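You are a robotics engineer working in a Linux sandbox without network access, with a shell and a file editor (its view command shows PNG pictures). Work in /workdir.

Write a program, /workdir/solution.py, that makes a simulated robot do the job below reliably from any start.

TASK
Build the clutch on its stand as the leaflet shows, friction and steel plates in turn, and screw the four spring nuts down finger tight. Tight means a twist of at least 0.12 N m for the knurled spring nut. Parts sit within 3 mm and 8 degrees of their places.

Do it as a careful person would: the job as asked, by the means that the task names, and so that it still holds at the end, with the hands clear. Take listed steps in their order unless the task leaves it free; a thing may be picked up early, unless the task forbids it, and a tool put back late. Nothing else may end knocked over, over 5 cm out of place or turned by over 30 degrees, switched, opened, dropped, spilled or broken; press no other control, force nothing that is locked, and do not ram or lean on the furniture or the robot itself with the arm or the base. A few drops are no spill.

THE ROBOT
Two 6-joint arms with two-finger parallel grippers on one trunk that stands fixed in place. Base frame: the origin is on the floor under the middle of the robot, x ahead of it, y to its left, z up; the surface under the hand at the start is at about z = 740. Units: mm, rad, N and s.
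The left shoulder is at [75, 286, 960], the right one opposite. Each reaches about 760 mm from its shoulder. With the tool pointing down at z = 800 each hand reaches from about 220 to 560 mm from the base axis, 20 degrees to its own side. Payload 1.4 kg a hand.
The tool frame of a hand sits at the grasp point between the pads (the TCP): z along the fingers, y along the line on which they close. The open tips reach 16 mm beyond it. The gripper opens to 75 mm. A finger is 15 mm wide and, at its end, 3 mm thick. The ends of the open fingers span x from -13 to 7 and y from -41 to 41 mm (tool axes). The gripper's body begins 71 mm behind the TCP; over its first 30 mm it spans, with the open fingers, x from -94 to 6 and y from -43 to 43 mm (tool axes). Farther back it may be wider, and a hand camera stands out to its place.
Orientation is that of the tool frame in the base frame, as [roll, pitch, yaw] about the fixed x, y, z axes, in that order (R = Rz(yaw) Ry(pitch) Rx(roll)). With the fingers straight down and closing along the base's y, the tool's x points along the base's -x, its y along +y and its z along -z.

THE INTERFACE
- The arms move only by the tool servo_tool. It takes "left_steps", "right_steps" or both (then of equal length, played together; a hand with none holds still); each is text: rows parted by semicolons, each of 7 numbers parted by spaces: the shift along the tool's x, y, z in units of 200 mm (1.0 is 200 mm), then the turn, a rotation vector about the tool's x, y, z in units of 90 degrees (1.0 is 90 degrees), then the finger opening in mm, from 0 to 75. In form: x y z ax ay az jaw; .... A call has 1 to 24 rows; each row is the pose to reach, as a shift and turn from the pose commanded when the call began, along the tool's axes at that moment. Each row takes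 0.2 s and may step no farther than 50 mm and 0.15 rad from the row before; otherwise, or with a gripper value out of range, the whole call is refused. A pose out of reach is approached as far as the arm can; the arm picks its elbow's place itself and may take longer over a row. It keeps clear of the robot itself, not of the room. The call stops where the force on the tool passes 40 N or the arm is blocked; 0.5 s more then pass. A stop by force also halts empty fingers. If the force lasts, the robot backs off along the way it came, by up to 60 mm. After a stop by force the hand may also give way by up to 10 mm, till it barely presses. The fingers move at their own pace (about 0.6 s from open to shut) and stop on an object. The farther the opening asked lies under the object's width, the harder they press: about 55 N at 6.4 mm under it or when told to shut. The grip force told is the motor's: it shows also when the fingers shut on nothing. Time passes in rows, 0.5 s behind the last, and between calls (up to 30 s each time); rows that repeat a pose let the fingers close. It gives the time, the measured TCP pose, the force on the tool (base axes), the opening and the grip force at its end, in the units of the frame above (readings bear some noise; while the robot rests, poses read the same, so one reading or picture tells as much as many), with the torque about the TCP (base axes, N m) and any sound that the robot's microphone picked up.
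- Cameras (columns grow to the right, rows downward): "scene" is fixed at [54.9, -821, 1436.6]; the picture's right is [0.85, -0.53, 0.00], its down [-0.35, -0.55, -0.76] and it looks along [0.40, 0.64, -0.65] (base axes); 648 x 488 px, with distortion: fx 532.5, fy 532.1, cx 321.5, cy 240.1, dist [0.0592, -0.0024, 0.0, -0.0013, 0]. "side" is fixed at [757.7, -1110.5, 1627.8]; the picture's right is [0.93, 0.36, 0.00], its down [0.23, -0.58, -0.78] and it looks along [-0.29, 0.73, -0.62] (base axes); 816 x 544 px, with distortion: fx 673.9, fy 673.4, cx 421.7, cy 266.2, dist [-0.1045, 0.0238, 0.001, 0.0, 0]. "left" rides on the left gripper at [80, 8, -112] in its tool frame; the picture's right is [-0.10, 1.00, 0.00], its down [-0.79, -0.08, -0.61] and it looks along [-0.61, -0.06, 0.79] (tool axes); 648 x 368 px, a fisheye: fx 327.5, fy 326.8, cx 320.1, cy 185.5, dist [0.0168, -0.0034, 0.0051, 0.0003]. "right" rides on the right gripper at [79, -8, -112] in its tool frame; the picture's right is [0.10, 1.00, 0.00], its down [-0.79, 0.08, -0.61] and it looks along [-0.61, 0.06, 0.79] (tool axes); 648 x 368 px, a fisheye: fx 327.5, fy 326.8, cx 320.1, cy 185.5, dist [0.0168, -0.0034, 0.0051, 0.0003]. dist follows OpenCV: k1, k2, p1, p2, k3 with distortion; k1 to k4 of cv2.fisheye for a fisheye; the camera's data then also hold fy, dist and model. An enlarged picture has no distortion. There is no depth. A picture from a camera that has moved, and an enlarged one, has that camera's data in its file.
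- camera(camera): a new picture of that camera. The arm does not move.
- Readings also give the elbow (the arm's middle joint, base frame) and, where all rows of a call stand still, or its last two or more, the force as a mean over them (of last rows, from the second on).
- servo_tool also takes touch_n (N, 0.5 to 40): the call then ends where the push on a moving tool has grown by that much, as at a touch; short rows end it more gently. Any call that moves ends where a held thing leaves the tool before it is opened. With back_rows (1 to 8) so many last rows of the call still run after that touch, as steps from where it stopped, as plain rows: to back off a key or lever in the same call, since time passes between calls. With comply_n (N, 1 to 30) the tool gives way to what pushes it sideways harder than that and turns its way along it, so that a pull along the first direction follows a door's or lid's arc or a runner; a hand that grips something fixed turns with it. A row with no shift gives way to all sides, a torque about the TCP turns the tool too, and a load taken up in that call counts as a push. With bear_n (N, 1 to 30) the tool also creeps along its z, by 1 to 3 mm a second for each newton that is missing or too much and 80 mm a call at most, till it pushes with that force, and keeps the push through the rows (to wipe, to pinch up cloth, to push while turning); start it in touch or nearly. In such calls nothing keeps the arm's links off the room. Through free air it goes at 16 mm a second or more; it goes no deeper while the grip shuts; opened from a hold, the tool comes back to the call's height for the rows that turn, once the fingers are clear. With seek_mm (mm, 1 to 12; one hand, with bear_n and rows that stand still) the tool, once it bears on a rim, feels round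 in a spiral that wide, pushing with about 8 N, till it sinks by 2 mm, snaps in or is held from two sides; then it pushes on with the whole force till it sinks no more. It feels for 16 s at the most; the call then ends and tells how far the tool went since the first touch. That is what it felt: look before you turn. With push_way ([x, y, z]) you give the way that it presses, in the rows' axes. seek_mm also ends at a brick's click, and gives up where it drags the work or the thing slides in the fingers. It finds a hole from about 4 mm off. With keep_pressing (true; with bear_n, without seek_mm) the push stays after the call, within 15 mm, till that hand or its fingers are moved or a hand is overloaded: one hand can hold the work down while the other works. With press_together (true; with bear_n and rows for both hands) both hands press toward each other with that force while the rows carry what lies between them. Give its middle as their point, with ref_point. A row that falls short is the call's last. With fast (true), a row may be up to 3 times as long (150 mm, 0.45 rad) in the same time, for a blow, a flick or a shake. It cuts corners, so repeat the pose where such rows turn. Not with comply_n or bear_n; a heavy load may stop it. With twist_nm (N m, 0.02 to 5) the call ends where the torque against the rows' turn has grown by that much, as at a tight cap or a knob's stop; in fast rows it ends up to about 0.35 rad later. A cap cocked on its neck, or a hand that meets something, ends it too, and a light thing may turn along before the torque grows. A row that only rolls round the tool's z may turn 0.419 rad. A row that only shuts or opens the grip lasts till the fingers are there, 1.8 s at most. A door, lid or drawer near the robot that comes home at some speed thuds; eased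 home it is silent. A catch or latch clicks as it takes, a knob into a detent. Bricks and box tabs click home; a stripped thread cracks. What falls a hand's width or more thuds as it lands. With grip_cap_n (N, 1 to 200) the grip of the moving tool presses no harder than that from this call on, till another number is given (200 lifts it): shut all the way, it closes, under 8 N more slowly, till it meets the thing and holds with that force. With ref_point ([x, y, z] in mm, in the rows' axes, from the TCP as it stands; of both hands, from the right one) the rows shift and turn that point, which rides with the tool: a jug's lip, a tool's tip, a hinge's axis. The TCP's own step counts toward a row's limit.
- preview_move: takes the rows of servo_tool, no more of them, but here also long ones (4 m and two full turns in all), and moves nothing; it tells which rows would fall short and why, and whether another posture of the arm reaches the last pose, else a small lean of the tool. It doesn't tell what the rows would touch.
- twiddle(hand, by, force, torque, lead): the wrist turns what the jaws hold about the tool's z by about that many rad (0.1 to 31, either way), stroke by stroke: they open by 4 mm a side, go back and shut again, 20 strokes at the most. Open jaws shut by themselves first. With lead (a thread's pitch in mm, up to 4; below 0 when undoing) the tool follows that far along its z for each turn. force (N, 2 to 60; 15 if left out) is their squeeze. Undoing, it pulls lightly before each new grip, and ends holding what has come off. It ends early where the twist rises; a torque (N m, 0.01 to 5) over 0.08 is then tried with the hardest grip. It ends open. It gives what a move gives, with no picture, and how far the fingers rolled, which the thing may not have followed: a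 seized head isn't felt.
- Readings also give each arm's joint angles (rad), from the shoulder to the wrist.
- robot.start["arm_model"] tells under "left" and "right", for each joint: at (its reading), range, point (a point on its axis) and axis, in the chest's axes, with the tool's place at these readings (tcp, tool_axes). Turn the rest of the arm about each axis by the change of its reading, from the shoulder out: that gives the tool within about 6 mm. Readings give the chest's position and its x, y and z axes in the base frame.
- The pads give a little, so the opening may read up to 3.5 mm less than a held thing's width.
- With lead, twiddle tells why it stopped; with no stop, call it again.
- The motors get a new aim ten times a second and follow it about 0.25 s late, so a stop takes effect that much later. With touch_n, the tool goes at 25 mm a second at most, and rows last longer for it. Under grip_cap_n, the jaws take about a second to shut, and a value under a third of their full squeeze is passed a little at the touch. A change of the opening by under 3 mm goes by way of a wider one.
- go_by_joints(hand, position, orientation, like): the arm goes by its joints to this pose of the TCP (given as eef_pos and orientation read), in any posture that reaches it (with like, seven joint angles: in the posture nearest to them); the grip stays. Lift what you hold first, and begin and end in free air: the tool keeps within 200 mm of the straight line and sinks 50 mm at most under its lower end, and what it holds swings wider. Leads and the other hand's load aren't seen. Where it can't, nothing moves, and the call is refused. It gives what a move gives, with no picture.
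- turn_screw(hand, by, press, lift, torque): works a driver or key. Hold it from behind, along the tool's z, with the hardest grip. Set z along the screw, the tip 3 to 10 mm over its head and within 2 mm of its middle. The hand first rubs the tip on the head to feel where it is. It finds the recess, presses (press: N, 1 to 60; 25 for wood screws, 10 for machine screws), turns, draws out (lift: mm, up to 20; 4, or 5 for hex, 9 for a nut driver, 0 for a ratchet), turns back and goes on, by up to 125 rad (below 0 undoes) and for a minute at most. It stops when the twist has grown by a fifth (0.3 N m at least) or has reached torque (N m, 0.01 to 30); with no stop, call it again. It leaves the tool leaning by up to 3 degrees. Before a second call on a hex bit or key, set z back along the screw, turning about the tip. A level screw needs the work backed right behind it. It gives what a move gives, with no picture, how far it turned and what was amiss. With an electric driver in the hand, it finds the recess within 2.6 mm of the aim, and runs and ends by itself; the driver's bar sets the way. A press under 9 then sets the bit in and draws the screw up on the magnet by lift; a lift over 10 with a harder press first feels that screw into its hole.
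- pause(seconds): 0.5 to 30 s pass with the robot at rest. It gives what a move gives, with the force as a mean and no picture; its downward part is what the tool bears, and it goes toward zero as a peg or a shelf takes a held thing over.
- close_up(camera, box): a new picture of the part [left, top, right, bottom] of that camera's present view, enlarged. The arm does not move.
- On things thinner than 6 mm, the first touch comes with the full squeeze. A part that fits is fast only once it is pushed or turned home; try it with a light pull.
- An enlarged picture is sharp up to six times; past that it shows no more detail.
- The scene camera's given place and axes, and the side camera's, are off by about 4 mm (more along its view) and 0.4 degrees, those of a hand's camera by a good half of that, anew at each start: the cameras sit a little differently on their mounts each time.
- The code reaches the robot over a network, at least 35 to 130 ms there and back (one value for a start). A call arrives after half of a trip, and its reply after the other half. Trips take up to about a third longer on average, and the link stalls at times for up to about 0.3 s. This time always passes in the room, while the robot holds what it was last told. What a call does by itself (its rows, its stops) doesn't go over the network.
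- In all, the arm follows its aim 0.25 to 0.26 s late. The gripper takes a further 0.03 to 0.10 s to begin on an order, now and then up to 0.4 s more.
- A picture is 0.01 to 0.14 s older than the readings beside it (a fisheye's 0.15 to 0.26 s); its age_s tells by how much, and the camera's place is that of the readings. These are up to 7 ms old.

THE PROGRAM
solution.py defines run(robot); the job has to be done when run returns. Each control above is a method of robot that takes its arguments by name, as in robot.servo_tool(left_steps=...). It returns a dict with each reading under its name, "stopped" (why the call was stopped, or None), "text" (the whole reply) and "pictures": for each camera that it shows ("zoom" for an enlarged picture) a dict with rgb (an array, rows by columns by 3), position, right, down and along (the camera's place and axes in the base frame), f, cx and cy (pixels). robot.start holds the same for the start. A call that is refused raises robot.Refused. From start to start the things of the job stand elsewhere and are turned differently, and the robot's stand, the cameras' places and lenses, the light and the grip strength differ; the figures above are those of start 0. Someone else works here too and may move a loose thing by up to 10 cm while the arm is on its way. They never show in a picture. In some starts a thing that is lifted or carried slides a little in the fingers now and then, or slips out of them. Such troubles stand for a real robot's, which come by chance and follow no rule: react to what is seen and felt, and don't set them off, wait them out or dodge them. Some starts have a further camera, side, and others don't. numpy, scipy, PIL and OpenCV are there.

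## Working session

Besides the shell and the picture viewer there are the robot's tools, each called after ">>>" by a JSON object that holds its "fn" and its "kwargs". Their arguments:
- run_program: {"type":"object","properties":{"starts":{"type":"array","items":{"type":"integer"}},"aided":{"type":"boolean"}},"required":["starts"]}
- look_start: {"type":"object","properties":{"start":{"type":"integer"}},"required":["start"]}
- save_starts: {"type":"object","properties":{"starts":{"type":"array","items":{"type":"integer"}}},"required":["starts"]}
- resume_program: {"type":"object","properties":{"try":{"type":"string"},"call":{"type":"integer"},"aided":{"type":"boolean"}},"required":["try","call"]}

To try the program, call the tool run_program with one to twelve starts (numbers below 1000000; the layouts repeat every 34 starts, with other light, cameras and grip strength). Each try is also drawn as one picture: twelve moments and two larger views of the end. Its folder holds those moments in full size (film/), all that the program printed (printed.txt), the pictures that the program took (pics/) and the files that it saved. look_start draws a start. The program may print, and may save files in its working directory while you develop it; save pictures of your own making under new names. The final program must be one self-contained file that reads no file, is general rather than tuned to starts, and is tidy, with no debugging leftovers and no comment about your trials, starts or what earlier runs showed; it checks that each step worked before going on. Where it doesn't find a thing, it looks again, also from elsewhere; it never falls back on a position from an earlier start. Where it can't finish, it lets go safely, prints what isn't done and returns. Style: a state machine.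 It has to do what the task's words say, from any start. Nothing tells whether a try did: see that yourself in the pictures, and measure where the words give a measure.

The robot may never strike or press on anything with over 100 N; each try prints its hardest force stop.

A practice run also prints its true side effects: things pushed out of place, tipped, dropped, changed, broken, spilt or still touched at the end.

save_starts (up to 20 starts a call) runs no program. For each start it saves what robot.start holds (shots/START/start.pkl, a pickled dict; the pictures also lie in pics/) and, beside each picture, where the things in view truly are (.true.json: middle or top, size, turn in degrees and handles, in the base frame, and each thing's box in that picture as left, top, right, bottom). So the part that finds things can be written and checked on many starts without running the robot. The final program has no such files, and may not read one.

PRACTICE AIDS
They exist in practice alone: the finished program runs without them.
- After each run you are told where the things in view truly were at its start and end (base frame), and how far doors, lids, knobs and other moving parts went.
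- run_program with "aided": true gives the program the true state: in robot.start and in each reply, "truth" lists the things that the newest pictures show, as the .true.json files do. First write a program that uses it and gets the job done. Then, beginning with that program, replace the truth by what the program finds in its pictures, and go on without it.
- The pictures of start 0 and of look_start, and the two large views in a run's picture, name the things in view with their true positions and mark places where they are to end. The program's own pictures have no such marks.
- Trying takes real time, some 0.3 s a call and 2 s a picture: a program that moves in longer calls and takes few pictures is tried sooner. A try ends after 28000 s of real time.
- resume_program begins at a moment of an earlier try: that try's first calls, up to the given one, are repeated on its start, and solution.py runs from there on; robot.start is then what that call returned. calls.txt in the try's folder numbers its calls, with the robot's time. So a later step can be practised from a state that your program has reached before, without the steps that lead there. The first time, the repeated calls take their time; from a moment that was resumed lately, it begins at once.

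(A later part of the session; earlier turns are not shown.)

```bash
cd /workdir; cat src/j_job.py
```

```text
# ---------------------------------------------------------------------------
# The job, as a state machine. Each state's method returns the next state.
# ---------------------------------------------------------------------------

class State(Enum):
    PREPARE = auto()  # learn how the cameras and arms sit, and where the stand is
    SURVEY = auto()   # look over the bench for the parts
    CHOOSE = auto()   # choose the next part, the arm and the grasp
    LOOK = auto()     # look closely at that part and what is about it
    PICK = auto()     # take it
    STAGE = auto()    # set it down where it can be taken better
    FIT = auto()      # put it in its place on the stand
    CHECK = auto()    # see whether it sits there
    SCREW = auto()    # turn a nut down till it is tight
    RECOVER = auto()  # get the hand free after a trouble
    FINISH = auto()   # let go, clear the hands away and report
    DONE = auto()


class Job(Fitter):
    PATIENCE = 14  # troubles borne in one step

    def __init__(self, robot):
        super().__init__(robot)
        self.plan = None
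        self.placed = None  # the part that was let go on the stand, until it is seen to sit there
        self.tight = False  # whether that part is a nut whose twist has risen
        self.fresh = []     # the parts in the last close look
        self.hints = []     # places at which to look first for a lost part
        self.misses = []    # the grasps that were tried in this step
        self.troubles = self.looks = self.surveys = 0

    @property
    def step(self):
        return STEPS[len(self.room.built)]

    def needed(self, kind):
        return sum(step.kind is kind for step in STEPS[len(self.room.built):])

    def known(self, kind):
        return [part for part in self.room.loose if part.kind is kind]

    def run(self, state=State.PREPARE):
        while state is not State.DONE:
            state = self.advance(state)

    def advance(self, state):
        try:
            state = getattr(self, state.name.lower())()
        except (Trouble, self.robot.Refused) as trouble:
            print("%s: %s" % (state.name.capitalize(), trouble))
            self.troubles += 1
            state = State.RECOVER
        return State.FINISH if self.troubles > self.PATIENCE and state is not State.DONE else state

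    def prepare(self):
        if not self.sightings:
            for arm in self.arms:
                arm.find_fingers()
            self.use(self.arms[1 - self.troubles % 2])
            self.find_stand()
        self.room.leaflet = UNSEEN_LEAFLET
        for arm in sorted(self.arms, key=lambda arm: arm is not self.arm):
            self.use(arm)
            self.calibrate()
        return State.SURVEY

    def glance(self, point, distance, yaw=None):
        """A wide picture of the bench about a point, or None if the arm can't get there."""
        try:
            self.face(point, distance, yaw, 0, 75)
        except Unreachable:
            return None
        view = self.arm.look()
        if self.home(view, self.room.fixture, point, [10, 10, 4, 1, 1, 1.5], 25, 1.5) and not self.surveys:
            self.sightings.append((self.arm, self.arm.links, inv(view.eye), point, 0.5))
        return view

    def notice(self, view):
        """Takes what a picture shows into the list of loose parts. Tells which parts are new in it."""
        room, found, kept = self.room, detect(view, self.room), []
        for part in room.loose:
            if plain(view, part) and not part.on_stand:
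                part.match /= 2
        for part in distinct(found + room.loose):
            lacking = sum(other.kind is part.kind for other in kept) < self.needed(part.kind)
            if part.match > (0.2 if lacking else 0.5):
                kept.append(part)
        room.loose = kept
        return [part for part in found if part in kept]

    def viewpoints(self):
        """Where to look, and with which arm: at the hints, then along the bench; more finely after the first time."""
        for point in self.hints:
            for yaw in (-35, 35):
                arm = min(self.arms, key=lambda arm: norm(arm.span(point)) - 100 * (arm is self.arm))
                yield arm, point, 330, arm.bearing(point) + yaw
        xs, ys, distance = ((-230, -90, 70), (80, 240, 400), 280) if self.surveys else ((-165, 30), (110, 330), 370)
        for arm in sorted(self.arms, key=lambda arm: arm is not self.arm):
            for k, y in enumerate(ys):
                for x in xs[::(-1) ** k]:
                    yield arm, np.array([x, y if arm is self.left else -y, BOARD_TOP]), distance, 0

    def survey(self):
        views = []
        for arm, point, distance, yaw in self.viewpoints():
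            self.use(arm)
            view = self.glance(point, distance, yaw)
            if view and not self.surveys:
                views.append(view)
            elif view:
                self.fresh = self.notice(view) * (self.looks > 2)
                if all(len(self.known(step.kind)) >= self.needed(step.kind) for step in STEPS):
                    break
        if views:
            self.adjust()
            self.room.leaflet = find_leaflet(views) or UNSEEN_LEAFLET
            for view in views:
                self.notice(view)
        self.hints, self.surveys = [], self.surveys + 1
        return State.CHOOSE

    def candidates(self):
        """Lists of the parts to take next, the most urgent first."""
        room, due = self.room, self.known(self.step.kind)
        if room.astray:
            yield room.astray
            return
        if self.step.kind is BASKET and self.troubles < 5:
            yield [part for part in room.loose if not part.kind.large and part.middle[0] > -20
                   and norm(part.middle) < 200 and hemmed_in(self.arms, room, part)]
        yield due
        yield [part for part in room.loose if part not in due and any(
            norm(part.middle - other.middle) < part.kind.radius + other.kind.radius + 45 for other in due)]

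    def choose(self):
        if len(self.room.built) == len(STEPS):
            return State.FINISH
        for parts in self.candidates():
            plans = [make_plan(self.room, arm, self.builder, self.step, part, self.misses)
                     for part in parts for arm in self.arms]
            plans = [plan for plan in plans if plan.grasp]
            if plans:
                break
        else:
            print("Choose: no %s is seen within reach" % self.step.kind.name)
            self.troubles += 3
            return State.SURVEY

        def ready(plan):
            return plan.part.on_stand or plan.part in self.fresh and plan.arm is self.arm

        self.plan = max(plans, key=lambda plan: plan.rating + 3 * self.looks * ready(plan) + 2 * (plan.arm is self.arm))
        return State.PICK if ready(self.plan) else State.LOOK

    def look(self):
        part, large = self.plan.part, self.plan.part.kind.large
        self.looks += 1
        self.troubles += self.looks > 4
        self.use(self.plan.arm)
        self.face(part.middle, 230 if large else 200, hand_yaw(part.T @ self.plan.grasp.local), 5, 75)
        view = self.arm.look(part.middle, 100 if large else 75)
        self.home(view, self.room.fixture, part.middle, [8, 8, 3, 0.5, 0.5, 1], 14, 1)
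        self.room.loose.remove(part)
        self.fresh = self.notice(view)
        if any(other.kind is part.kind and norm(other.middle - part.middle) < 100 for other in self.fresh):
            return State.CHOOSE
        self.hints = [part.middle]
        return State.SURVEY

    def pick(self):
        plan = self.plan
        self.looks, self.fresh = 0, []
        self.misses.append((plan.arm, plan.part.T @ plan.grasp.local))
        self.troubles += len(self.misses) > 4
        self.use(plan.arm)
        self.take(plan.part, plan.grasp)
        return State.FIT if plan.spot is None else State.STAGE

    def stage(self):
        arm, room = self.arm, self.room
        arm.frame = arm.calibrated
        self.held.T = arm.tool @ self.hold
        spots = free_spots(room, arm, self.builder, self.held)
        spot, _ = best_spot(room, arm, spots, self.held, self.hold, self.width)
        if spot is None:
            spot = any_spot(room, arm, spots, self.held, self.hold)
        self.set_down(spot)
        return State.CHOOSE

    def fit(self):
        arm, room, step, part = self.arm, self.room, self.step, self.held

        def tool(height):
            return raised(step.datum(room), height - step.seat) @ place @ inv(self.hold)

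        arm.frame = arm.calibrated
        place, rating = best_place(room, arm, step, self.hold, self.width)
        if rating > 0:
            vantage = tool(room.top + APPROACH)
            if step.kind in (BASKET, HUB, PRESSURE_PLATE):
                vantage = self.first_clear([vantage @ pose((0, y, z)) for z in (-6, -25, -45) for y in (115, -115, 90, -90)])
            self.go(vantage)
            arm.settle(vantage, tries=1)
            self.see_hold()
            self.see_site(step.mate)
            place, rating = best_place(room, arm, step, self.hold, self.width, place)
        if rating <= 0:
            return State.STAGE
        twist = 0
        if step.kind is NUT:
            post = (step.datum(room) @ place)[:3, 3]
            first, last = sweep(room, arm, post, hand_tilt(tool(0)))
            if first == last:
                return State.STAGE
            first = min(first, max(arm.bearing(post) + 30, last + 70))
            place, twist = place @ spin(first - hand_yaw(tool(0))), min(first - last, 70)
        above = tool(room.top + APPROACH)
        if norm(step_to(arm.tool, above) * [1, 1, 1, 100, 100, 100]) > 15:
            arm.rush(arm.line(raised(above, 3), 3))
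            arm.settle(above, tries=1)
        if step.kind.large:
            arm.settle(tool(room.top + 8), (1.5, 2.5), tries=3)

        heights = np.arange(step.release[0], step.release[1] + 0.1, 0.5)
        clear = room.space([tool(height) for height in heights], hand_points(self.width + 2 * LET_GO)) > 1.2
        release, seat = heights[clear.argmax() if clear.any() else -1], step.datum(room) @ place
        if step.gate is None:
            self.line_up(raised(seat, release + 1 - step.seat), step.within, 0)
        else:
            self.enter(step, seat, release, twist)
        self.let_go(LET_GO)
        part.T, self.placed, self.tight = seat, part, False
        room.loose.append(part)
        self.withdraw()
        return State.CHECK

    def check(self):
        room, step, part = self.room, self.step, self.placed
        least, fits = 0.18 if step.kind.large else 0.25, []
        for turn in (0, 45, -45):
            self.face(part.middle, 200 if step.kind.large else 160, self.arm.bearing(part.middle) + turn,
                      10 if step.kind.large else 25, 75)
            view = self.see_site()
            view.neighbours, seat = room.assembly, raised(part.T, step.seat - part.T[2, 3])
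            fits.append(find_placed(view, step, seat))
            if fits[-1].match > least and sits(step, seat, fits[-1].T, step.kind is NUT and not self.tight):
                break
        else:
            self.placed, fit = None, best_of(fits)
            part.T, part.match = fit.T, 1
            if fit.match > least:
                raise Trouble("the %s is not seated" % step.kind.name)
            room.loose.remove(part)
            self.hints = [seat[:3, 3]]
            raise Trouble("the %s is not to be seen in its place" % step.kind.name)
        if step.kind is NUT and not self.tight:
            part.T = raised(seat, fits[-1].T[2, 3] - step.seat)
            return State.SCREW
        part.T = pose((*fits[-1].T[:2, 3], step.seat)) @ spin(yaw_of(fits[-1].T)) if step.kind in (BASKET, HUB) else seat
        room.loose.remove(part)
        room.built.append(part)
        self.placed, self.misses, self.troubles = None, [], 0
        return State.CHOOSE

    def screw(self):
        nut = self.placed
        ways = [(arm, tilt, *sweep(self.room, arm, nut.middle, tilt)) for arm in self.arms for tilt in range(0, 41, 10)]
        arm, tilt, first, last = max(ways, key=lambda way: way[2] - way[3] - way[1] / 2 + 20 * (way[0] is self.arm))
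        angle = first - last
        if angle < 15:
            raise Trouble("the hand has no room to turn the nut")
        self.use(arm)
        arm.frame = arm.calibrated
        post = self.straddle(nut, (first + last) / 2, tilt)
        start = nut_pose(post, first, tilt)
        for _ in range(int(360 * (nut.T[2, 3] - self.step.seat) / PITCH / angle)):
            if self.stroke(start, post, angle, self.LIGHT_GRIP, 17, fast=True):
                raise Trouble("the hand met something while it turned the nut")
        for _ in range(int(1000 / angle)):
            if self.stroke(start, post, min(angle, 90), 0, 4, twist_nm=self.TWIST):
                self.tight = True
                break
        arm.grip(self.CLEAR_OF_NUT)
        nut.T = raised(nut.T, self.step.seat - nut.T[2, 3])
        self.withdraw()
        self.troubles += not self.tight
        return State.CHECK

    def recover(self):
        self.fresh = []
        if self.held:
            self.arm.grip(self.arm.jaw)
            if not self.holding():
                self.hints = [np.r_[self.arm.tool[:2, 3], BOARD_TOP]]
                self.let_go(WIDE_GAP)
        elif self.placed and self.placed.kind is NUT:
            self.arm.grip(self.CLEAR_OF_NUT)
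        self.withdraw()
        if self.held:
            return State.STAGE
        if self.placed:
            return State.CHECK
        if any(self.sighted(arm) < 2 for arm in self.arms):
            return State.PREPARE
        return State.SURVEY if self.hints or not self.surveys else State.CHOOSE

    def finish(self):
        for action in [self.stage] * self.holding() + [self.withdraw, self.stand_back]:
            try:
                action()
            except (Trouble, self.robot.Refused) as trouble:
                print("Finish: %s" % trouble)
        left = [step.kind.name for step in STEPS[len(self.room.built):]]
        print("Not fitted: %s." % ", ".join(left) if left else "The clutch is built and its four nuts are tight.")
        return State.DONE


def run(robot):
    Job(robot).run()
```

```bash
cd /workdir; cat src/g_plan.py
```

```text
# ---------------------------------------------------------------------------
# Planning: the leaflet's steps, how to take hold of a part, and where to bring it.
# ---------------------------------------------------------------------------

class Step:
    """One part to fit, with the heights of its underside.

    seat: where it belongs. gate: where it meets the rim that it has to pass, if it is held
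    till then. release: the range in which to let it go. within: how well to aim, in mm.
    mate: the part whose place and turn it has to follow.
    """

    def __init__(self, kind, seat, gate, release, within, mate=None):
        self.kind, self.seat, self.gate, self.release, self.within, self.mate = kind, seat, gate, release, within, mate

    def datum(self, room):
        T = next((part.T for part in room.fitted(self.mate)), ORIGIN)
        return pose((*T[:2, 3], self.seat)) @ spin(yaw_of(T))

    def places(self, room):
        """The places that are free for the part, in the datum's frame."""
        if self.kind not in (SPRING, NUT):
            return [ORIGIN]
        places = [pose((*post, 0)) for post in POSTS]
        return [T for T in places
                if all(norm((self.datum(room) @ T - part.T)[:2, 3]) > 12 for part in room.fitted(self.kind))]


STEPS = [
    Step(BUSH, 10, 39, (11.5, 20), 0.8),
    Step(BASKET, 10, 28.5, (11.5, 15), 1.5),
    Step(WASHER, 28.2, 39, (31.5, 36), 1.2),
    Step(HUB, 19.3, 39, (21, 25), 1.2),
    Step(FRICTION_PLATE, 22.8, None, (39.5, 47), 1.0, BASKET),
    Step(STEEL_PLATE, 25.6, None, (39.5, 47), 1.0, HUB),
    Step(FRICTION_PLATE, 27.3, None, (39.5, 47), 1.0, BASKET),
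    Step(STEEL_PLATE, 30.1, None, (39.5, 47), 1.0, HUB),
    Step(FRICTION_PLATE, 32, None, (39.5, 47), 1.0, BASKET),
    Step(PRESSURE_PLATE, 35, 71.8, (55, 66), 1.2, HUB),
    Step(BEARING, 47.2, 52, (49.5, 53.5), 0.7, HUB),
    *[Step(SPRING, 42, 71.8, (44, 58), 1.3, HUB)] * 4,
    *[Step(NUT, 60.5, 71.8, (67, 67), 0.7, HUB)] * 4,
    Step(PIN, 44, 54.7, (45, 51), 0.6, BEARING),
]

TILTS = -25, -12, 0, 15, 30, 45
APPROACH = 16   # how high over the clutch a part is brought in
GAP = 5.5       # between each open finger and the part that it is about to take
LET_GO = 2.5    # between each finger and a part that it has fitted
WIDE_GAP = 8    # between each finger and a part that it has set down
RIGHTING = {BUSH: 28, SPRING: 20, NUT: 28, BEARING: 35, WASHER: 35, PIN: 8}  # let go at this tilt, it still stands up


class Grasp:
    """A tool pose in a part's frame, the part's width between the pads, and what speaks against it."""

    def __init__(self, local, width, gap, handicap):
        self.local, self.width, self.handicap = local, width, handicap
        self.opening = min(75, width + 2 * gap)


class Plan:
    """Which arm takes which part, and how. spot is the tool pose that sets it down, if it isn't to be fitted yet."""

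    def __init__(self, rating, arm, part, grasp=None, spot=None):
        self.rating, self.arm, self.part, self.grasp, self.spot = rating, arm, part, grasp, spot


def hand_tilt(T):
    return np.arctan2(-T[..., 2, 0], -T[..., 2, 2]) / DEG


def hand_yaw(T):
    return np.arctan2(-T[..., 0, 1], T[..., 1, 1]) / DEG


def pinches(part, cramped):
    """Where a part can be pinched as it lies: the point, the hand's yaw, the width, the reach and the skew."""
    kind, yaw, tilt = part.kind, yaw_of(part.T), tilt_of(part.T)
    if kind in PLATES:
        rims = [(0, 39.8, 54.9), (22.5, 39.8, 49.5)] if kind is FRICTION_PLATE else [(15, 36.2, 49.4), (0, 39.4, 49.4)]
        return [(carry(part.T @ spin(a), ((inner + outer) / 2, 0, kind.pinch)), yaw + a + turn, outer - inner, kind.reach, 0)
                for first, inner, outer in rims for a in np.arange(first, 360, kind.period) for turn in (-90, 90)]
    point = carry(part.T, EZ * kind.pinch) if part.upright or kind is PIN else part.middle
    if part.upright or tilt > 165:
        yaws = np.arange(0, 360, 7.5 if cramped else 15)
        if kind is HUB or kind is PRESSURE_PLATE and not cramped:
            yaws = yaw + np.arange(45 * (kind is HUB), 360, 90)
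        return [(point, a, kind.width, kind.reach if part.upright else 2, 0) for a in yaws]
    found = [(point, part.heading + turn + skew, kind.width, 5, abs(skew))
             for turn in (0, 180) for skew in (0, -14, 14, -28, 28)[:5 if cramped else 1]]
    if abs(tilt - 90) < 20:
        found += [(part.middle, part.heading + turn, kind.height, 5, 0) for turn in (-90, 90)]
    return found


def grasps(part, cramped):
    """The ways to take a part; where it is cramped, also shallower, off centre or with less of a gap."""
    kind, ways, tilts = part.kind, [(0, 0, GAP)], TILTS
    if cramped:
        tall = kind.height - kind.pinch + kind.reach > 9 if part.upright else abs(tilt_of(part.T) - 90) > 25
        ways = [(up, along, gap) for up in (0, 2.5, 6)[:2 + tall] for along in (0, -3, 3)[:1 if kind.large else 3]
                for gap in (GAP, 3.5)]
        tilts += (38, 50)
    back, found = inv(part.T), []
    for point, yaw, width, reach, skew in pinches(part, cramped):
        level = carry(spin(yaw), EX)
        for tilt in tilts:
            tool = hand_pose(point, yaw, tilt) @ pose(-pinch_point(tilt, reach))
            found += [Grasp(back @ pose(up * EZ + along * level) @ tool, width, gap + skew / 14,
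                            skew / 5 + (up + abs(along)) / 2) for up, along, gap in ways]
    return found


def rate(room, arm, poses, opening, floor=-np.inf):
    """How good each tool pose is: by clearance, reach to spare and an easy posture. Below 0 it won't do."""
    poses = np.array(poses)
    opening = np.broadcast_to(opening, len(poses))
    spare, space = arm.solve(poses)[1], np.full(len(poses), -10.0)
    for jaw in set(opening[spare > 0]):
        some = (spare > 0) & (opening == jaw)
        space[some] = room.space(poses[some], hand_points(jaw), floor)
    askew = np.abs(wrap(hand_yaw(poses) - arm.bearing(poses[0, :3, 3]))) / 60 + np.abs(hand_tilt(poses) - 15) / 25
    return np.where(space > 0, 5 + 2.5 * np.minimum(space, 4) + np.minimum(spare, 12) / 4 - askew, space - 1)


def rated_grasps(room, arm, part, cramped):
    """The grasps that the arm can make: (rating, tool pose, grasp)."""
    ways = grasps(part, cramped)
    tools = part.T @ np.array([grasp.local for grasp in ways])
    floor = floor_at(part.middle) if part.kind is WASHER else support(part.kind, part.middle, not part.upright)
    ratings = rate(room, arm, tools, [grasp.opening for grasp in ways], floor)
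    return [(rating - grasp.handicap, tool, grasp) for rating, tool, grasp in zip(ratings, tools, ways) if rating > 0]


def hemmed_in(arms, room, part):
    """Whether the clutch, once it is built, will be in the way of taking the part."""
    later = copy(room)
    later.loose = []
    later.built = [Part(step.kind, raised(place, step.seat)) for step in set(STEPS) for place in step.places(Room())]
    return all(rating < 13 for arm in arms for rating, _, _ in rated_grasps(later, arm, part, False))


def best_place(room, arm, step, hold, width, favourite=None):
    """The place and turn, in the datum's frame, at which the arm best fits a part that it holds so; and its rating."""
    turns = np.arange(0, 360, 15 if step.kind is BASKET else step.kind.period or 15)
    places = np.array([place @ spin(turn) for place in step.places(room) for turn in turns])
    tools = raised(step.datum(room), step.release[1] - step.seat) @ places @ inv(hold)
    rating = rate(room, arm, tools, width + 2 * LET_GO)
    rating[arm.solve(raised(tools, room.top + APPROACH - step.release[1]))[1] < 0] = -10
    best = np.argmax(rating + [4 * np.array_equal(place, favourite) * (merit > 0) for place, merit in zip(places, rating)])
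    return places[best], rating[best]


def free_spots(room, arm, builder, part):
    """Clear places on the board that both arms reach, with ratings; the best few."""
    grid = np.array([(x, y, BOARD_TOP + 2.0) for x in range(-195, 70, 15) for y in range(-405, 410, 15)])
    room_for = part.kind.radius + (4 if part.kind.large else 16)
    a = np.arange(12) * np.pi / 6
    disc = np.vstack([np.c_[r * np.cos(a), r * np.sin(a), 0 * a] for r in np.linspace(3, room_for, 4)])
    space = np.minimum(room.clearance(grid[:, None] + disc, BOARD_TOP), -beside(BOARD, grid) - room_for)
    free = (space > 4) & ((grid[:, 0] < -60) | (norm(grid, axis=1) > 140))
    grid, rating = grid[free], np.minimum(space[free], 20) / 5
    if not len(grid):
        return []
    top, tilts = EZ * 70, np.array([0, 15, 30, 45])
    reached = builder.solve([hand_pose(top, builder.bearing(top), tilt) for tilt in tilts])[1] > 5 - tilts / 4.4
    for hand, tilt in ((builder, tilts[reached.argmax()]), (arm, 45)):
        poses = np.array([hand_pose(point + 15 * EZ, hand.bearing(point), tilt) for point in grid])
        spare = np.minimum(hand.solve(poses)[1], room.space(poses, HAND_BODY))
        rating += np.where(spare > 0, np.minimum(spare, 15) / 4, -20)
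    rating -= norm(grid - part.middle, axis=1) / 120
    spots = []
    for k in np.argsort(-rating):
        if rating[k] > -8 and len(spots) < 6 and all(norm(grid[k] - point) > 50 for point, _ in spots):
            spots.append((grid[k] - 2 * EZ, rating[k]))
    return spots


def best_spot(room, arm, spots, part, hold, width):
    """The tool pose that best sets down a part held so, and its rating.

    It is best left standing. One that lies may also be laid along the arm, to be stood up from there.
    """
    kind, poses, bonuses = part.kind, [], []
    for tilt in [hand_tilt(part.T @ inv(hold))] if kind.large else [*range(-30, 48, 5), 48]:
        tool = hand_pose((0, 0, 0), 0, tilt)
        T = tool @ hold
        lean = Part(kind, T).lean
        if lean < RIGHTING.get(kind, 5):
            bonus, yaws = np.full(7, 6 - 2.5 * lean / RIGHTING.get(kind, 5)), np.linspace(-90, 90, 7)
        elif 66 < lean < 116 and not part.upright:
            turns = np.array([160, 180, 200] + [-20, 0, 20] * (kind is not PIN) + [115, 245, 90, 270])
            bonus, yaws = -2 - abs(lean - 88) / 10 - abs(wrap(turns, 180)) / 15, turns - Part(kind, T).heading
        else:
            continue
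        bottom = carry(T, kind.skin)[:, 2].min()
        drop = max(0.0, bottom - carry(tool, hand_points(0))[:, 2].min())
        foot = np.r_[Part(kind, T).middle[:2], bottom - drop]
        for point, rating in spots if drop < 4.5 else ():
            poses += [pose(point) @ spin(arm.bearing(point) + yaw) @ pose(-foot) @ tool for yaw in yaws]
            bonuses += list(bonus + rating / 2 - drop / 3)
    if not poses:
        return None, -np.inf
    rating = rate(room, arm, poses, width + 2 * WIDE_GAP, BOARD_TOP)
    rating = np.where(rating > 0, rating / 2 + bonuses, -np.inf)
    return poses[rating.argmax()], rating.max()


def any_spot(room, arm, spots, part, hold):
    """A tool pose that sets down a part held so, however it then comes to lie."""
    for point, _ in spots:
        for tilt in (hand_tilt(part.T @ inv(hold)), 15, 30, 0):
            tool = hand_pose(point, arm.bearing(point), tilt)
            bottom = carry(tool, np.vstack([hand_points(0), carry(hold, part.kind.skin)]))[:, 2].min()
            tool = pose(np.r_[(point - Part(part.kind, tool @ hold).middle)[:2], point[2] - bottom]) @ tool
            if rate(room, arm, [tool], 40, BOARD_TOP)[0] > 0:
                return tool
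    raise Unreachable("there is no place to set the %s down" % part.kind.name)


def shortlist(room, arm, part, cramped, misses):
    """The best grasp of each sort, best first. Grasps like those that went wrong count for less."""
    def like(tool, other):
        return norm((tool - other)[:3, 3]) < 15 and abs(wrap(hand_yaw(tool) - hand_yaw(other), 180)) < 25

    rated = [(rating - 4 * sum(hand is arm and like(tool, other) for hand, other in misses), tool, grasp)
             for rating, tool, grasp in rated_grasps(room, arm, part, cramped)]
    sorts = {}
    for rating, tool, grasp in sorted(rated, key=lambda entry: -entry[0]):
        side = round(grasp.local[:3, 3] @ grasp.local[:3, 1] / 45) if part.upright else round(hand_yaw(tool) / 45)
        sorts.setdefault((round(hand_tilt(tool)), grasp.width, side), (rating, grasp))
    return list(sorts.values())


def make_plan(room, arm, builder, step, part, misses):
    """The best that the arm can do with the part: fit it in this step, or else bring it to where that is easier."""
    best, spots = Plan(-np.inf, arm, part), None
    for cramped in (False, True):
        choices = shortlist(room, arm, part, cramped, misses)
        for rating, grasp in choices if part.upright and part.kind is step.kind else ():
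            if rating + 10 > best.rating:
                placing = best_place(room, arm, step, inv(grasp.local), grasp.width)[1]
                if placing > 0 and min(rating, placing + 3) + 10 > best.rating:
                    best = Plan(min(rating, placing + 3) + 10, arm, part, grasp)
        for rating, grasp in choices[:14] if best.rating < 19 else ():
            spots = free_spots(room, arm, builder, part) if spots is None else spots
            spot, setting = best_spot(room, arm, spots, part, inv(grasp.local), grasp.width)
            if 0.6 * rating + 0.5 * setting > best.rating:
                best = Plan(0.6 * rating + 0.5 * setting, arm, part, grasp, spot)
        if best.grasp and choices and choices[0][0] > 13:
            break
    return best


def nut_pose(post, yaw, tilt):
    """The tool pose whose pads cover a nut over all of its way down the stud at post."""
    return hand_pose((*post[:2], 69), yaw, tilt) @ pose(-pinch_point(tilt, 5))


def sweep(room, arm, post, tilt):
    """The first and the last yaw of the longest clockwise turn that the hand can make about a nut."""
    yaws = arm.bearing(post) + np.arange(75, -76, -7.5)
    poses = np.array([nut_pose(post, yaw, tilt) for yaw in yaws])
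    good = (rate(room, arm, poses, NUT.width + 9) > 9) & (arm.solve(raised(poses, APPROACH))[1] > 2)
    runs = [(a, b) for a in range(len(yaws)) for b in range(a, len(yaws)) if good[a:b + 1].all()]
    return yaws[list(max(runs, key=lambda run: run[1] - run[0], default=(10, 10)))]


def find_placed(view, step, seat):
    """The part that was let go over its seat, at whatever height it has come to rest."""
    def near(guess):
        fit = locate(view, alone(kind.shape), guess, [3, 3, 3, 3, 3, 4], 5, (-4, 0, 4) if kind.period else (0,), tries=3)
        fit.T = steadied(view, kind, fit.T, seat)
        return fit if fit.T[2, 3] > step.seat - 2.5 else Fit(seat)

    kind = step.kind
    fit = best_of(near(raised(seat, height)) for height in np.arange(0, (step.gate or 45) - step.seat + 5, 5))
    if kind.large and not sits(step, seat, fit.T, False):
        level = raised(seat, fit.T[2, 3] - step.seat)
        tips = [np.r_[0, 0, 0, carry(spin(way), 7 * DEG * EX)] for way in range(0, 360, 45)]
        fit = best_of([fit] + [near(nudged(level, tip)) for tip in tips])
    return fit


def sits(step, seat, T, unscrewed):
    """Whether a part at T is in its seat; or on its way there, if it is a nut that is yet to be screwed down."""
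    high = step.gate - 1.5 if unscrewed else step.seat + 2.5
    return norm((T - seat)[:2, 3]) < 2.5 and T[2, 3] < high and tilt_of(T) < (6 if step.kind.large else 9)
```

```bash
cd /workdir; cat src/f_finding.py
```

```text
# ---------------------------------------------------------------------------
# Finding things: the board, the leaflet and the loose parts in a picture.
# ---------------------------------------------------------------------------

UNSEEN_LEAFLET = pose((115, 0, TABLE_TOP)), 440  # where it may be, at the worst
COLOURS = [NUT], [SPRING, BUSH], [BEARING], [PIN, WASHER]  # small parts that are blue, yellow, red and dark


def register(view, body, pivot, doubt, span, grain=0.8, least=0.2):
    """Corrects the view's camera pose by a body whose place is known. Tells the correction and the fit."""
    fit = locate(view, [(shape, pose(-pivot) @ T) for shape, T in body], pose(pivot), doubt, span, grain=grain, tries=3)
    correction = pose(pivot) @ inv(fit.T) if fit.match > least else ORIGIN
    view.eye = correction @ view.eye
    view.hand, view.blockers = ([(shape, correction @ T) for shape, T in solids] for solids in (view.hand, view.blockers))
    return correction, fit


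def tints(rgb):
    """The logarithms of red to green and of blue to green, and of green."""
    red, green, blue = np.moveaxis(np.log(rgb + 4), -1, 0)
    return red - green, blue - green, green


def from_above(view, xs, ys, z):
    """The picture laid out on a level grid, and where the grid is in sight."""
    points = np.stack(np.broadcast_arrays(xs[:, None], ys, z), -1)
    flat = points.reshape(-1, 3)
    return view.sample(view.rgb, view.project(flat).reshape(len(xs), -1, 2)), view.shows(flat).reshape(len(xs), -1)


def find_leaflet(views):
    """The pose of the middle of the leaflet's foot and half its width, from where table turns to paper."""
    xs, ys, feet = np.arange(98.0, 280, 2), np.arange(-450.0, 450, 6), []
    for view in views:
        rgb, seen = from_above(view, xs, ys, TABLE_TOP)
        red, blue, level = tints(rgb)
        grey = seen & (abs(red) < 0.13) & (abs(blue) < 0.15)
        step = grey[6:] & grey[:-6] & (level[6:] - level[:-6] > 0.25)
        feet += [(xs[column.argmax() + 5], y) for column, y in zip(step.T, ys) if column.any()]
    if len(feet) < 20:
        return None
    feet = np.array(feet)
    lines = [carry(spin(-yaw), np.c_[feet, 0 * feet[:, 0]]) for yaw in range(-30, 31)]
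    votes = np.array([(abs(p[:, :1] - xs) < 3.5).sum(0) for p in lines])
    k, column = np.unravel_index(votes.argmax(), votes.shape)
    x, y, _ = lines[k][abs(lines[k][:, 0] - xs[column]) < 5].T
    ends = np.percentile(y, (2, 98))
    return spin(k - 30) @ pose((np.median(x) - 2, ends.mean(), TABLE_TOP)), np.ptp(ends) / 2 + 30


def on_bench(room, point):
    behind, aside = room.behind_leaflet(point) if room.leaflet else (-1, 0)
    return beside(BOARD, point) < 110 and point[0] > BOARD[0] - BOARD[2] - 55 and (behind < 4 or aside > 0)


def circles(view, room):
    """Places where the picture shows a circle as big as one of the large parts."""
    xs, ys, z = np.arange(-340.0, 240, 2), np.arange(-560.0, 560, 2), BOARD_TOP + 6
    rgb, seen = from_above(view, xs, ys, z)
    tone = 8 * np.sqrt(rgb + 6)
    gx, gy = cv2.Sobel(tone, -1, 0, 1) / 4, cv2.Sobel(tone, -1, 1, 0) / 4
    slope = np.sqrt((gx ** 2 + gy ** 2).sum(2))
    weight = cv2.erode(seen.astype(np.float32), None) / (slope + 1) / (slope + 12)
    dx, dy = np.mgrid[-32:33, -32:33] * 2.0
    angle, score = 2 * np.arctan2(dy, dx), 0
    for radius in (49.5, 58):
        band = np.exp(-0.5 * ((np.hypot(dx, dy) - radius) / 1.8) ** 2)
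        parts = ((gx ** 2 - gy ** 2, np.cos(angle)), (2 * gx * gy, np.sin(angle)))
        score = np.maximum(score, sum(cv2.filter2D(g.sum(2) * weight, -1, band * k / band.sum()) for g, k in parts))
    rows, columns = np.nonzero((score == cv2.dilate(score, np.ones((41, 41)))) & (score > 0.2))
    places = [np.array([xs[i], ys[j], z]) for i, j in zip(rows, columns)]
    return [place for place in places if on_bench(room, place) and norm(place[:2]) > 70]


def looks_like(view, part):
    """Whether the part's rim has the colour of its kind, and its middle is solid or open as it should be."""
    a = np.arange(0, 2 * np.pi, 0.1)
    woody = []
    for radius in (44, 24):
        points = carry(part.T, np.c_[radius * np.cos(a), radius * np.sin(a), 3 + 0 * a])
        points = points[view.shows(points)]
        if len(points) < 12:
            return False
        woody.append(np.median(tints(view.sample(view.rgb, view.project(points)[None]))[0]) > 0.1)
    return woody[0] == (part.kind is FRICTION_PLATE) and (part.kind in PLATES or not woody[1])


def large_parts(view, room):
    parts = []
    for place in circles(view, room):
        rough = []
        for kind in (BASKET, HUB, PRESSURE_PLATE) + PLATES:
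            guess = pose((*place[:2], floor_at(place) + 5 * (kind in PLATES)))
            fits = scan(view, alone(kind.shape), [guess @ spin(a) for a in range(0, kind.period, 5)], 22, 1.5)
            rough += [Part(kind, fit.T, fit.match) for fit in fits[:1] if looks_like(view, Part(kind, fit.T))]
        found = []
        for part in sorted(rough, key=lambda part: -part.match)[:2]:
            expected = rested(view, part, floor_at(part.middle) + 5 * (part.kind in PLATES))
            fit = locate(view, alone(part.kind.shape), expected, [5, 5, 4, 1, 1, 5], 5, (-3, 3, 15), 1, 4)
            found.append(Part(part.kind, pose(fit.T[:3, 3]) @ spin(yaw_of(fit.T)), fit.match))
        if found and best_of(found).match > 0.28:
            parts.append(best_of(found))
    return parts


def rested(view, part, floor):
    """The part's pose after sliding along the line of sight till its lowest point is at floor."""
    sight = part.middle - view.eye[:3, 3]
    return pose(sight * (floor - part.skin[:, 2].min()) / sight[2]) @ part.T


def steadied(view, kind, T, expected):
    """A picture tells a small part's distance poorly: slides it along the line of sight, toward over its expected place."""
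    if kind.large:
        return T
    middle = Part(kind, T).middle
    sight = unit(middle - view.eye[:3, 3])
    slide = (Part(kind, expected).middle - middle)[:2] @ sight[:2] / (sight[:2] @ sight[:2] + 0.15)
    return pose(np.clip(slide, -4, 4) * sight) @ T


def support(kind, middle, leaning):
    """The height of what a small part with its middle there would rest on."""
    if beside(Room.BASE, middle) < 0:
        return 0
    if kind is WASHER and norm(middle[:2] - PEDESTAL[:2]) < 20:
        return PEDESTAL[5]
    return BOARD_TOP if beside(BOARD, middle) < (-2 if leaning else 3) else TABLE_TOP


def flipped(kind, T):
    return T @ pose(EZ * kind.height, np.diag([1.0, -1, -1]))


def knurl(view, T):
    """How much plainer a nut's flutes are at the top of pose T than at its foot. Its true foot is smooth."""
    eye = carry(inv(T), view.eye[:3, 3])
    a = np.arctan2(eye[1], eye[0]) + np.arange(-52, 53, 1.5) * DEG
    wave, depths = np.hanning(len(a) - 1) * np.exp(1j * FLUTES * a[1:]), []
    for heights in (np.arange(9.75, 11.6, 0.25), np.arange(0.25, 2.1, 0.25)):
        points = np.stack(np.broadcast_arrays(7.9 * np.cos(a), 7.9 * np.sin(a), heights[:, None]), -1).reshape(-1, 3)
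        tone = view.sample(view.tone, view.project(carry(T, points)).reshape(len(heights), -1, 2))
        depths.append(norm(wave @ np.diff(tone, axis=1), axis=1).mean() + 1)
    return np.log(depths[0] / depths[1])


def attitudes(room, kind, view, pixel, close):
    """The ways in which a small part seen at a pixel may rest, more finely if seen close: kind, pose, doubt and handicap."""
    pace, leans = (10, (26, 34, 42)) if close else (20, (35,))
    ways = [(0, 0, 0.5, 0)] + [(0, 180, 0.5, 0)] * (kind not in ALIKE)
    if kind is not WASHER:
        ways += [(yaw, 76 if kind is PIN else 90, 1, 0.02) for yaw in range(0, 180 if kind in ALIKE else 360, pace)]
    if kind is not PIN:
        ways += [(yaw, tilt, 8, 0.04) for yaw in range(0, 360, 2 * pace) for tilt in leans]
    for yaw, tilt, lean, handicap in ways:
        centred = spin(yaw) @ pose(R=rot(EY * tilt * DEG)) @ pose(-EZ * kind.height / 2)
        for floor in (TABLE_TOP, BOARD_TOP, PEDESTAL[5], 0):
            T = pose(view.at_height(pixel, floor - carry(centred, kind.skin)[:, 2].min())[0]) @ centred
            if support(kind, Part(kind, T).middle, lean > 1) == floor:
                unpropped = lean > 1 and room.space(T, kind.skin, floor)[0] > 5
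                yield kind, T, [6, 6, 1.5, lean, lean, 10], handicap + 0.1 * unpropped


class Patches:
    """Where a picture has the colour of a kind of small part, apart from the fingers and from other things."""

    def __init__(self, view, kind, others, scale):
        self.view, self.scale, self.close = view, scale, scale > 3
        self.free = ~self.covered([carry(T, shape.creases[:, :3]) for shape, T in view.hand[:2]], 1.5)
        if kind in (BEARING, PIN, WASHER):
            self.free &= ~self.covered([part.skin for part in others] + [cuboid(*Room.BASE), cuboid(*BLOCK)], 3)
        else:
            self.free &= ~self.covered([part.skin for part in others if any({kind, part.kind} <= set(kinds) for kinds in COLOURS)], 3)
        mask = cv2.morphologyEx((self.coloured(kind) & self.free).astype(np.uint8), cv2.MORPH_CLOSE, self.disc(1.2))
        cv2.drawContours(mask, cv2.findContours(mask, cv2.RETR_EXTERNAL, cv2.CHAIN_APPROX_SIMPLE)[0], -1, 1, -1)
        count, labels = cv2.connectedComponents(self.opened(mask))
        self.blobs = [labels == k for k in range(1, count)]

    def disc(self, radius):
        return cv2.getStructuringElement(cv2.MORPH_ELLIPSE, (2 * int(radius * self.scale) + 1,) * 2)

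    def opened(self, mask):
        return cv2.morphologyEx(mask.astype(np.uint8), cv2.MORPH_OPEN, self.disc(3.5))

    def covered(self, solids, margin):
        mask = sum(map(self.view.silhouette, solids), np.zeros(self.view.size[::-1], np.uint8))
        return cv2.dilate(mask, self.disc(margin)) > 0

    def coloured(self, kind):
        red, blue, level = tints(self.view.rgb)
        if kind is NUT:
            return blue - red > 0.55
        if kind in (SPRING, BUSH):
            pixels = np.indices(self.view.size).T.reshape(-1, 2)
            wood = np.any([beside(BOARD, self.view.at_height(pixels, z)) < 6 for z in (RAIL_TOP, TABLE_TOP)], 0)
            return (blue < np.where(wood.reshape(blue.shape), -0.6, -0.35)) & (red < 0.35 - blue / 5)
        if kind is BEARING:
            return (red > 0.36) & (blue > -0.7) & (red + blue / 2 > 0.2)
        small = cv2.resize((level * 40).astype(np.uint8), None, fx=0.25, fy=0.25, interpolation=cv2.INTER_AREA)
        shade = cv2.resize(cv2.medianBlur(small, 2 * int(7 * self.scale) + 1), tuple(self.view.size)) / 40 - level
        return (shade > 0.9) | (shade > 0.4) & (red < 0.1) & (blue > -0.12)

    def overlap(self, part, blob):
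        """How well the part accounts for the blob, from 0 to 1. Of the bearing only the nearer seal has colour."""
        eye, skin = self.view.eye[:3, 3], part.skin
        if part.kind is BEARING:
            near = BEARING.height * (carry(inv(part.T), eye)[2] > 4)
            skin = carry(part.T, BEARING.shape.circle(0, 0, 12, near)[:, :3])
        hidden = TRAY.hides(eye, skin + 2 * EZ)
        hull, slack = self.view.silhouette(skin if hidden.all() else skin[~hidden]) & self.free, 10 * self.scale ** 2
        return ((hull & blob).sum() + slack) / ((hull | blob).sum() + 2 * slack)

    def explain(self, blob, guesses, span=7, share=0.5):
        """The small part that best accounts for the edges and, for a share of its rating, for the blob."""
        def rated(kind, fit, handicap):
            return Part(kind, fit.T, (1 - share) * fit.match + share * self.overlap(Part(kind, fit.T), blob) - handicap)

        view, rough, parts = self.view, [], []
        for kind, expected, doubt, handicap in guesses:
            fits = scan(view, alone(kind.shape), [expected], span, 0.5, 3 if self.close else 1)
            if fits:
                rough.append((best_of(rated(kind, fit, handicap) for fit in fits), expected, doubt, handicap))
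        rough.sort(key=lambda guess: -guess[0].match)
        for part, expected, doubt, handicap in rough[:5] + [guess for guess in rough[5:] if guess[3] <= 0]:
            kind = part.kind
            fit = refine(view, alone(kind.shape), part.T, expected, doubt, (9, 6, 4, 3, 2) if self.close else (5, 3, 2))
            if kind is SPRING and self.close:
                coil = (scan(view, kind.detail, [fit.T @ spin(turn) for turn in kind.turns], 1, 0.3) or [fit])[0].T
                fit = refine(view, kind.detail, coil, expected @ spin(yaw_of(inv(expected) @ coil)), doubt, (5, 4, 3, 2))
            parts.append(rated(kind, fit, handicap))
        return best_of(parts) if parts else None


def middle_of(blob):
    return np.argwhere(blob).mean(0)[::-1]


def small_parts(view, room, large):
    scale, parts = view.scale(view.at_height(view.size * (0.5, 0.3), BOARD_TOP)[0]), []
    for kinds in COLOURS:
        patches = Patches(view, kinds[0], room.built + large + parts, scale)
        for blob in patches.blobs:
            while blob.any():
                place = view.at_height(middle_of(blob), BOARD_TOP)[0]
                if not on_bench(room, place) or not 90 < blob.sum() / view.scale(place) ** 2 < 1800:
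                    break
                ways = [way for kind in kinds for way in attitudes(room, kind, view, middle_of(blob), patches.close)]
                part = patches.explain(blob, ways)
                if part is None or part.match < 0.35 or not view.silhouette(part.skin)[blob].any():
                    break
                if part.kind is NUT and patches.close and knurl(view, part.T) < 0:
                    part.T = flipped(NUT, part.T)
                parts.append(part)
                blob = patches.opened(blob & ~view.silhouette(part.skin)) > 0
    return parts


def recognise(view, room, part, span, anyhow):
    """A small part as a close picture shows it near its place: resting as was thought, or else anyhow."""
    kind, others, scale = part.kind, copy(room), 5
    others.loose = [other for other in room.loose if other is not part]
    patches = Patches(view.shrunk(view.scale(part.middle) / scale), kind, others.built + others.loose, scale)
    small, doubt = patches.view, part.doubt(0.6 * span, 3, 1 if part.level else 6, 6)
    pixel, blob = small.project(part.middle)[0], np.zeros_like(patches.free)
    nearest = min(patches.blobs, key=lambda blob: norm(middle_of(blob) - pixel), default=None)
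    if nearest is not None and norm(middle_of(nearest) - pixel) < (span + kind.radius / 2) * scale:
        pixel, blob = middle_of(nearest), nearest
    guesses = [(kind, part.T, doubt, -0.02 * anyhow)]
    if anyhow and kind not in ALIKE:
        guesses.append((kind, flipped(kind, part.T), doubt, 0))
    if anyhow and not part.on_stand:
        guesses += attitudes(others, kind, small, pixel, True)
    seen = patches.explain(blob, guesses, span, 0.2)
    if seen is None or seen.match < 0.22:
        return None
    if kind is NUT and knurl(small, seen.T) < -0.3 * np.sign(seen.T[:3, 2] @ part.T[:3, 2]):
        seen.T = flipped(NUT, seen.T)
    seen.T = refine(view, kind.detail, seen.T, seen.T, seen.doubt(3, 2, 0.5, 1), (5, 3, 2)).T
    return seen


def plain(view, part):
    """Whether the picture could not miss the part, were it there."""
    return view.scale(part.middle) > 2 and view.shows(part.skin).mean() > 0.8


def detect(view, room):
    """The loose parts in a picture. The less of a part is in sight, and the farther off, the less it counts."""
    view.neighbours = []
    large = large_parts(view, room)
    view.neighbours = room.fixture
    small = small_parts(view, room, large + [part for part in room.loose if part.kind.large and not plain(view, part)])
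    view.neighbours = []
    for part in large + small:
        part.match *= (0.5 + view.shows(part.skin).mean() / 2) * min(1, view.scale(part.middle) / 1.4) ** 0.3
    return large + small


def distinct(parts):
    """The likeliest of the parts, such that no two are in one place."""
    kept = []
    for part in sorted(parts, key=lambda part: -part.match):
        if all(norm((part.middle - other.middle)[:2]) > 0.8 * (part.kind.radius + other.kind.radius)
               or part.kind.large != other.kind.large and {part.kind, other.kind}.isdisjoint((PIN, BEARING))
               for other in kept):
            kept.append(part)
    return kept
```

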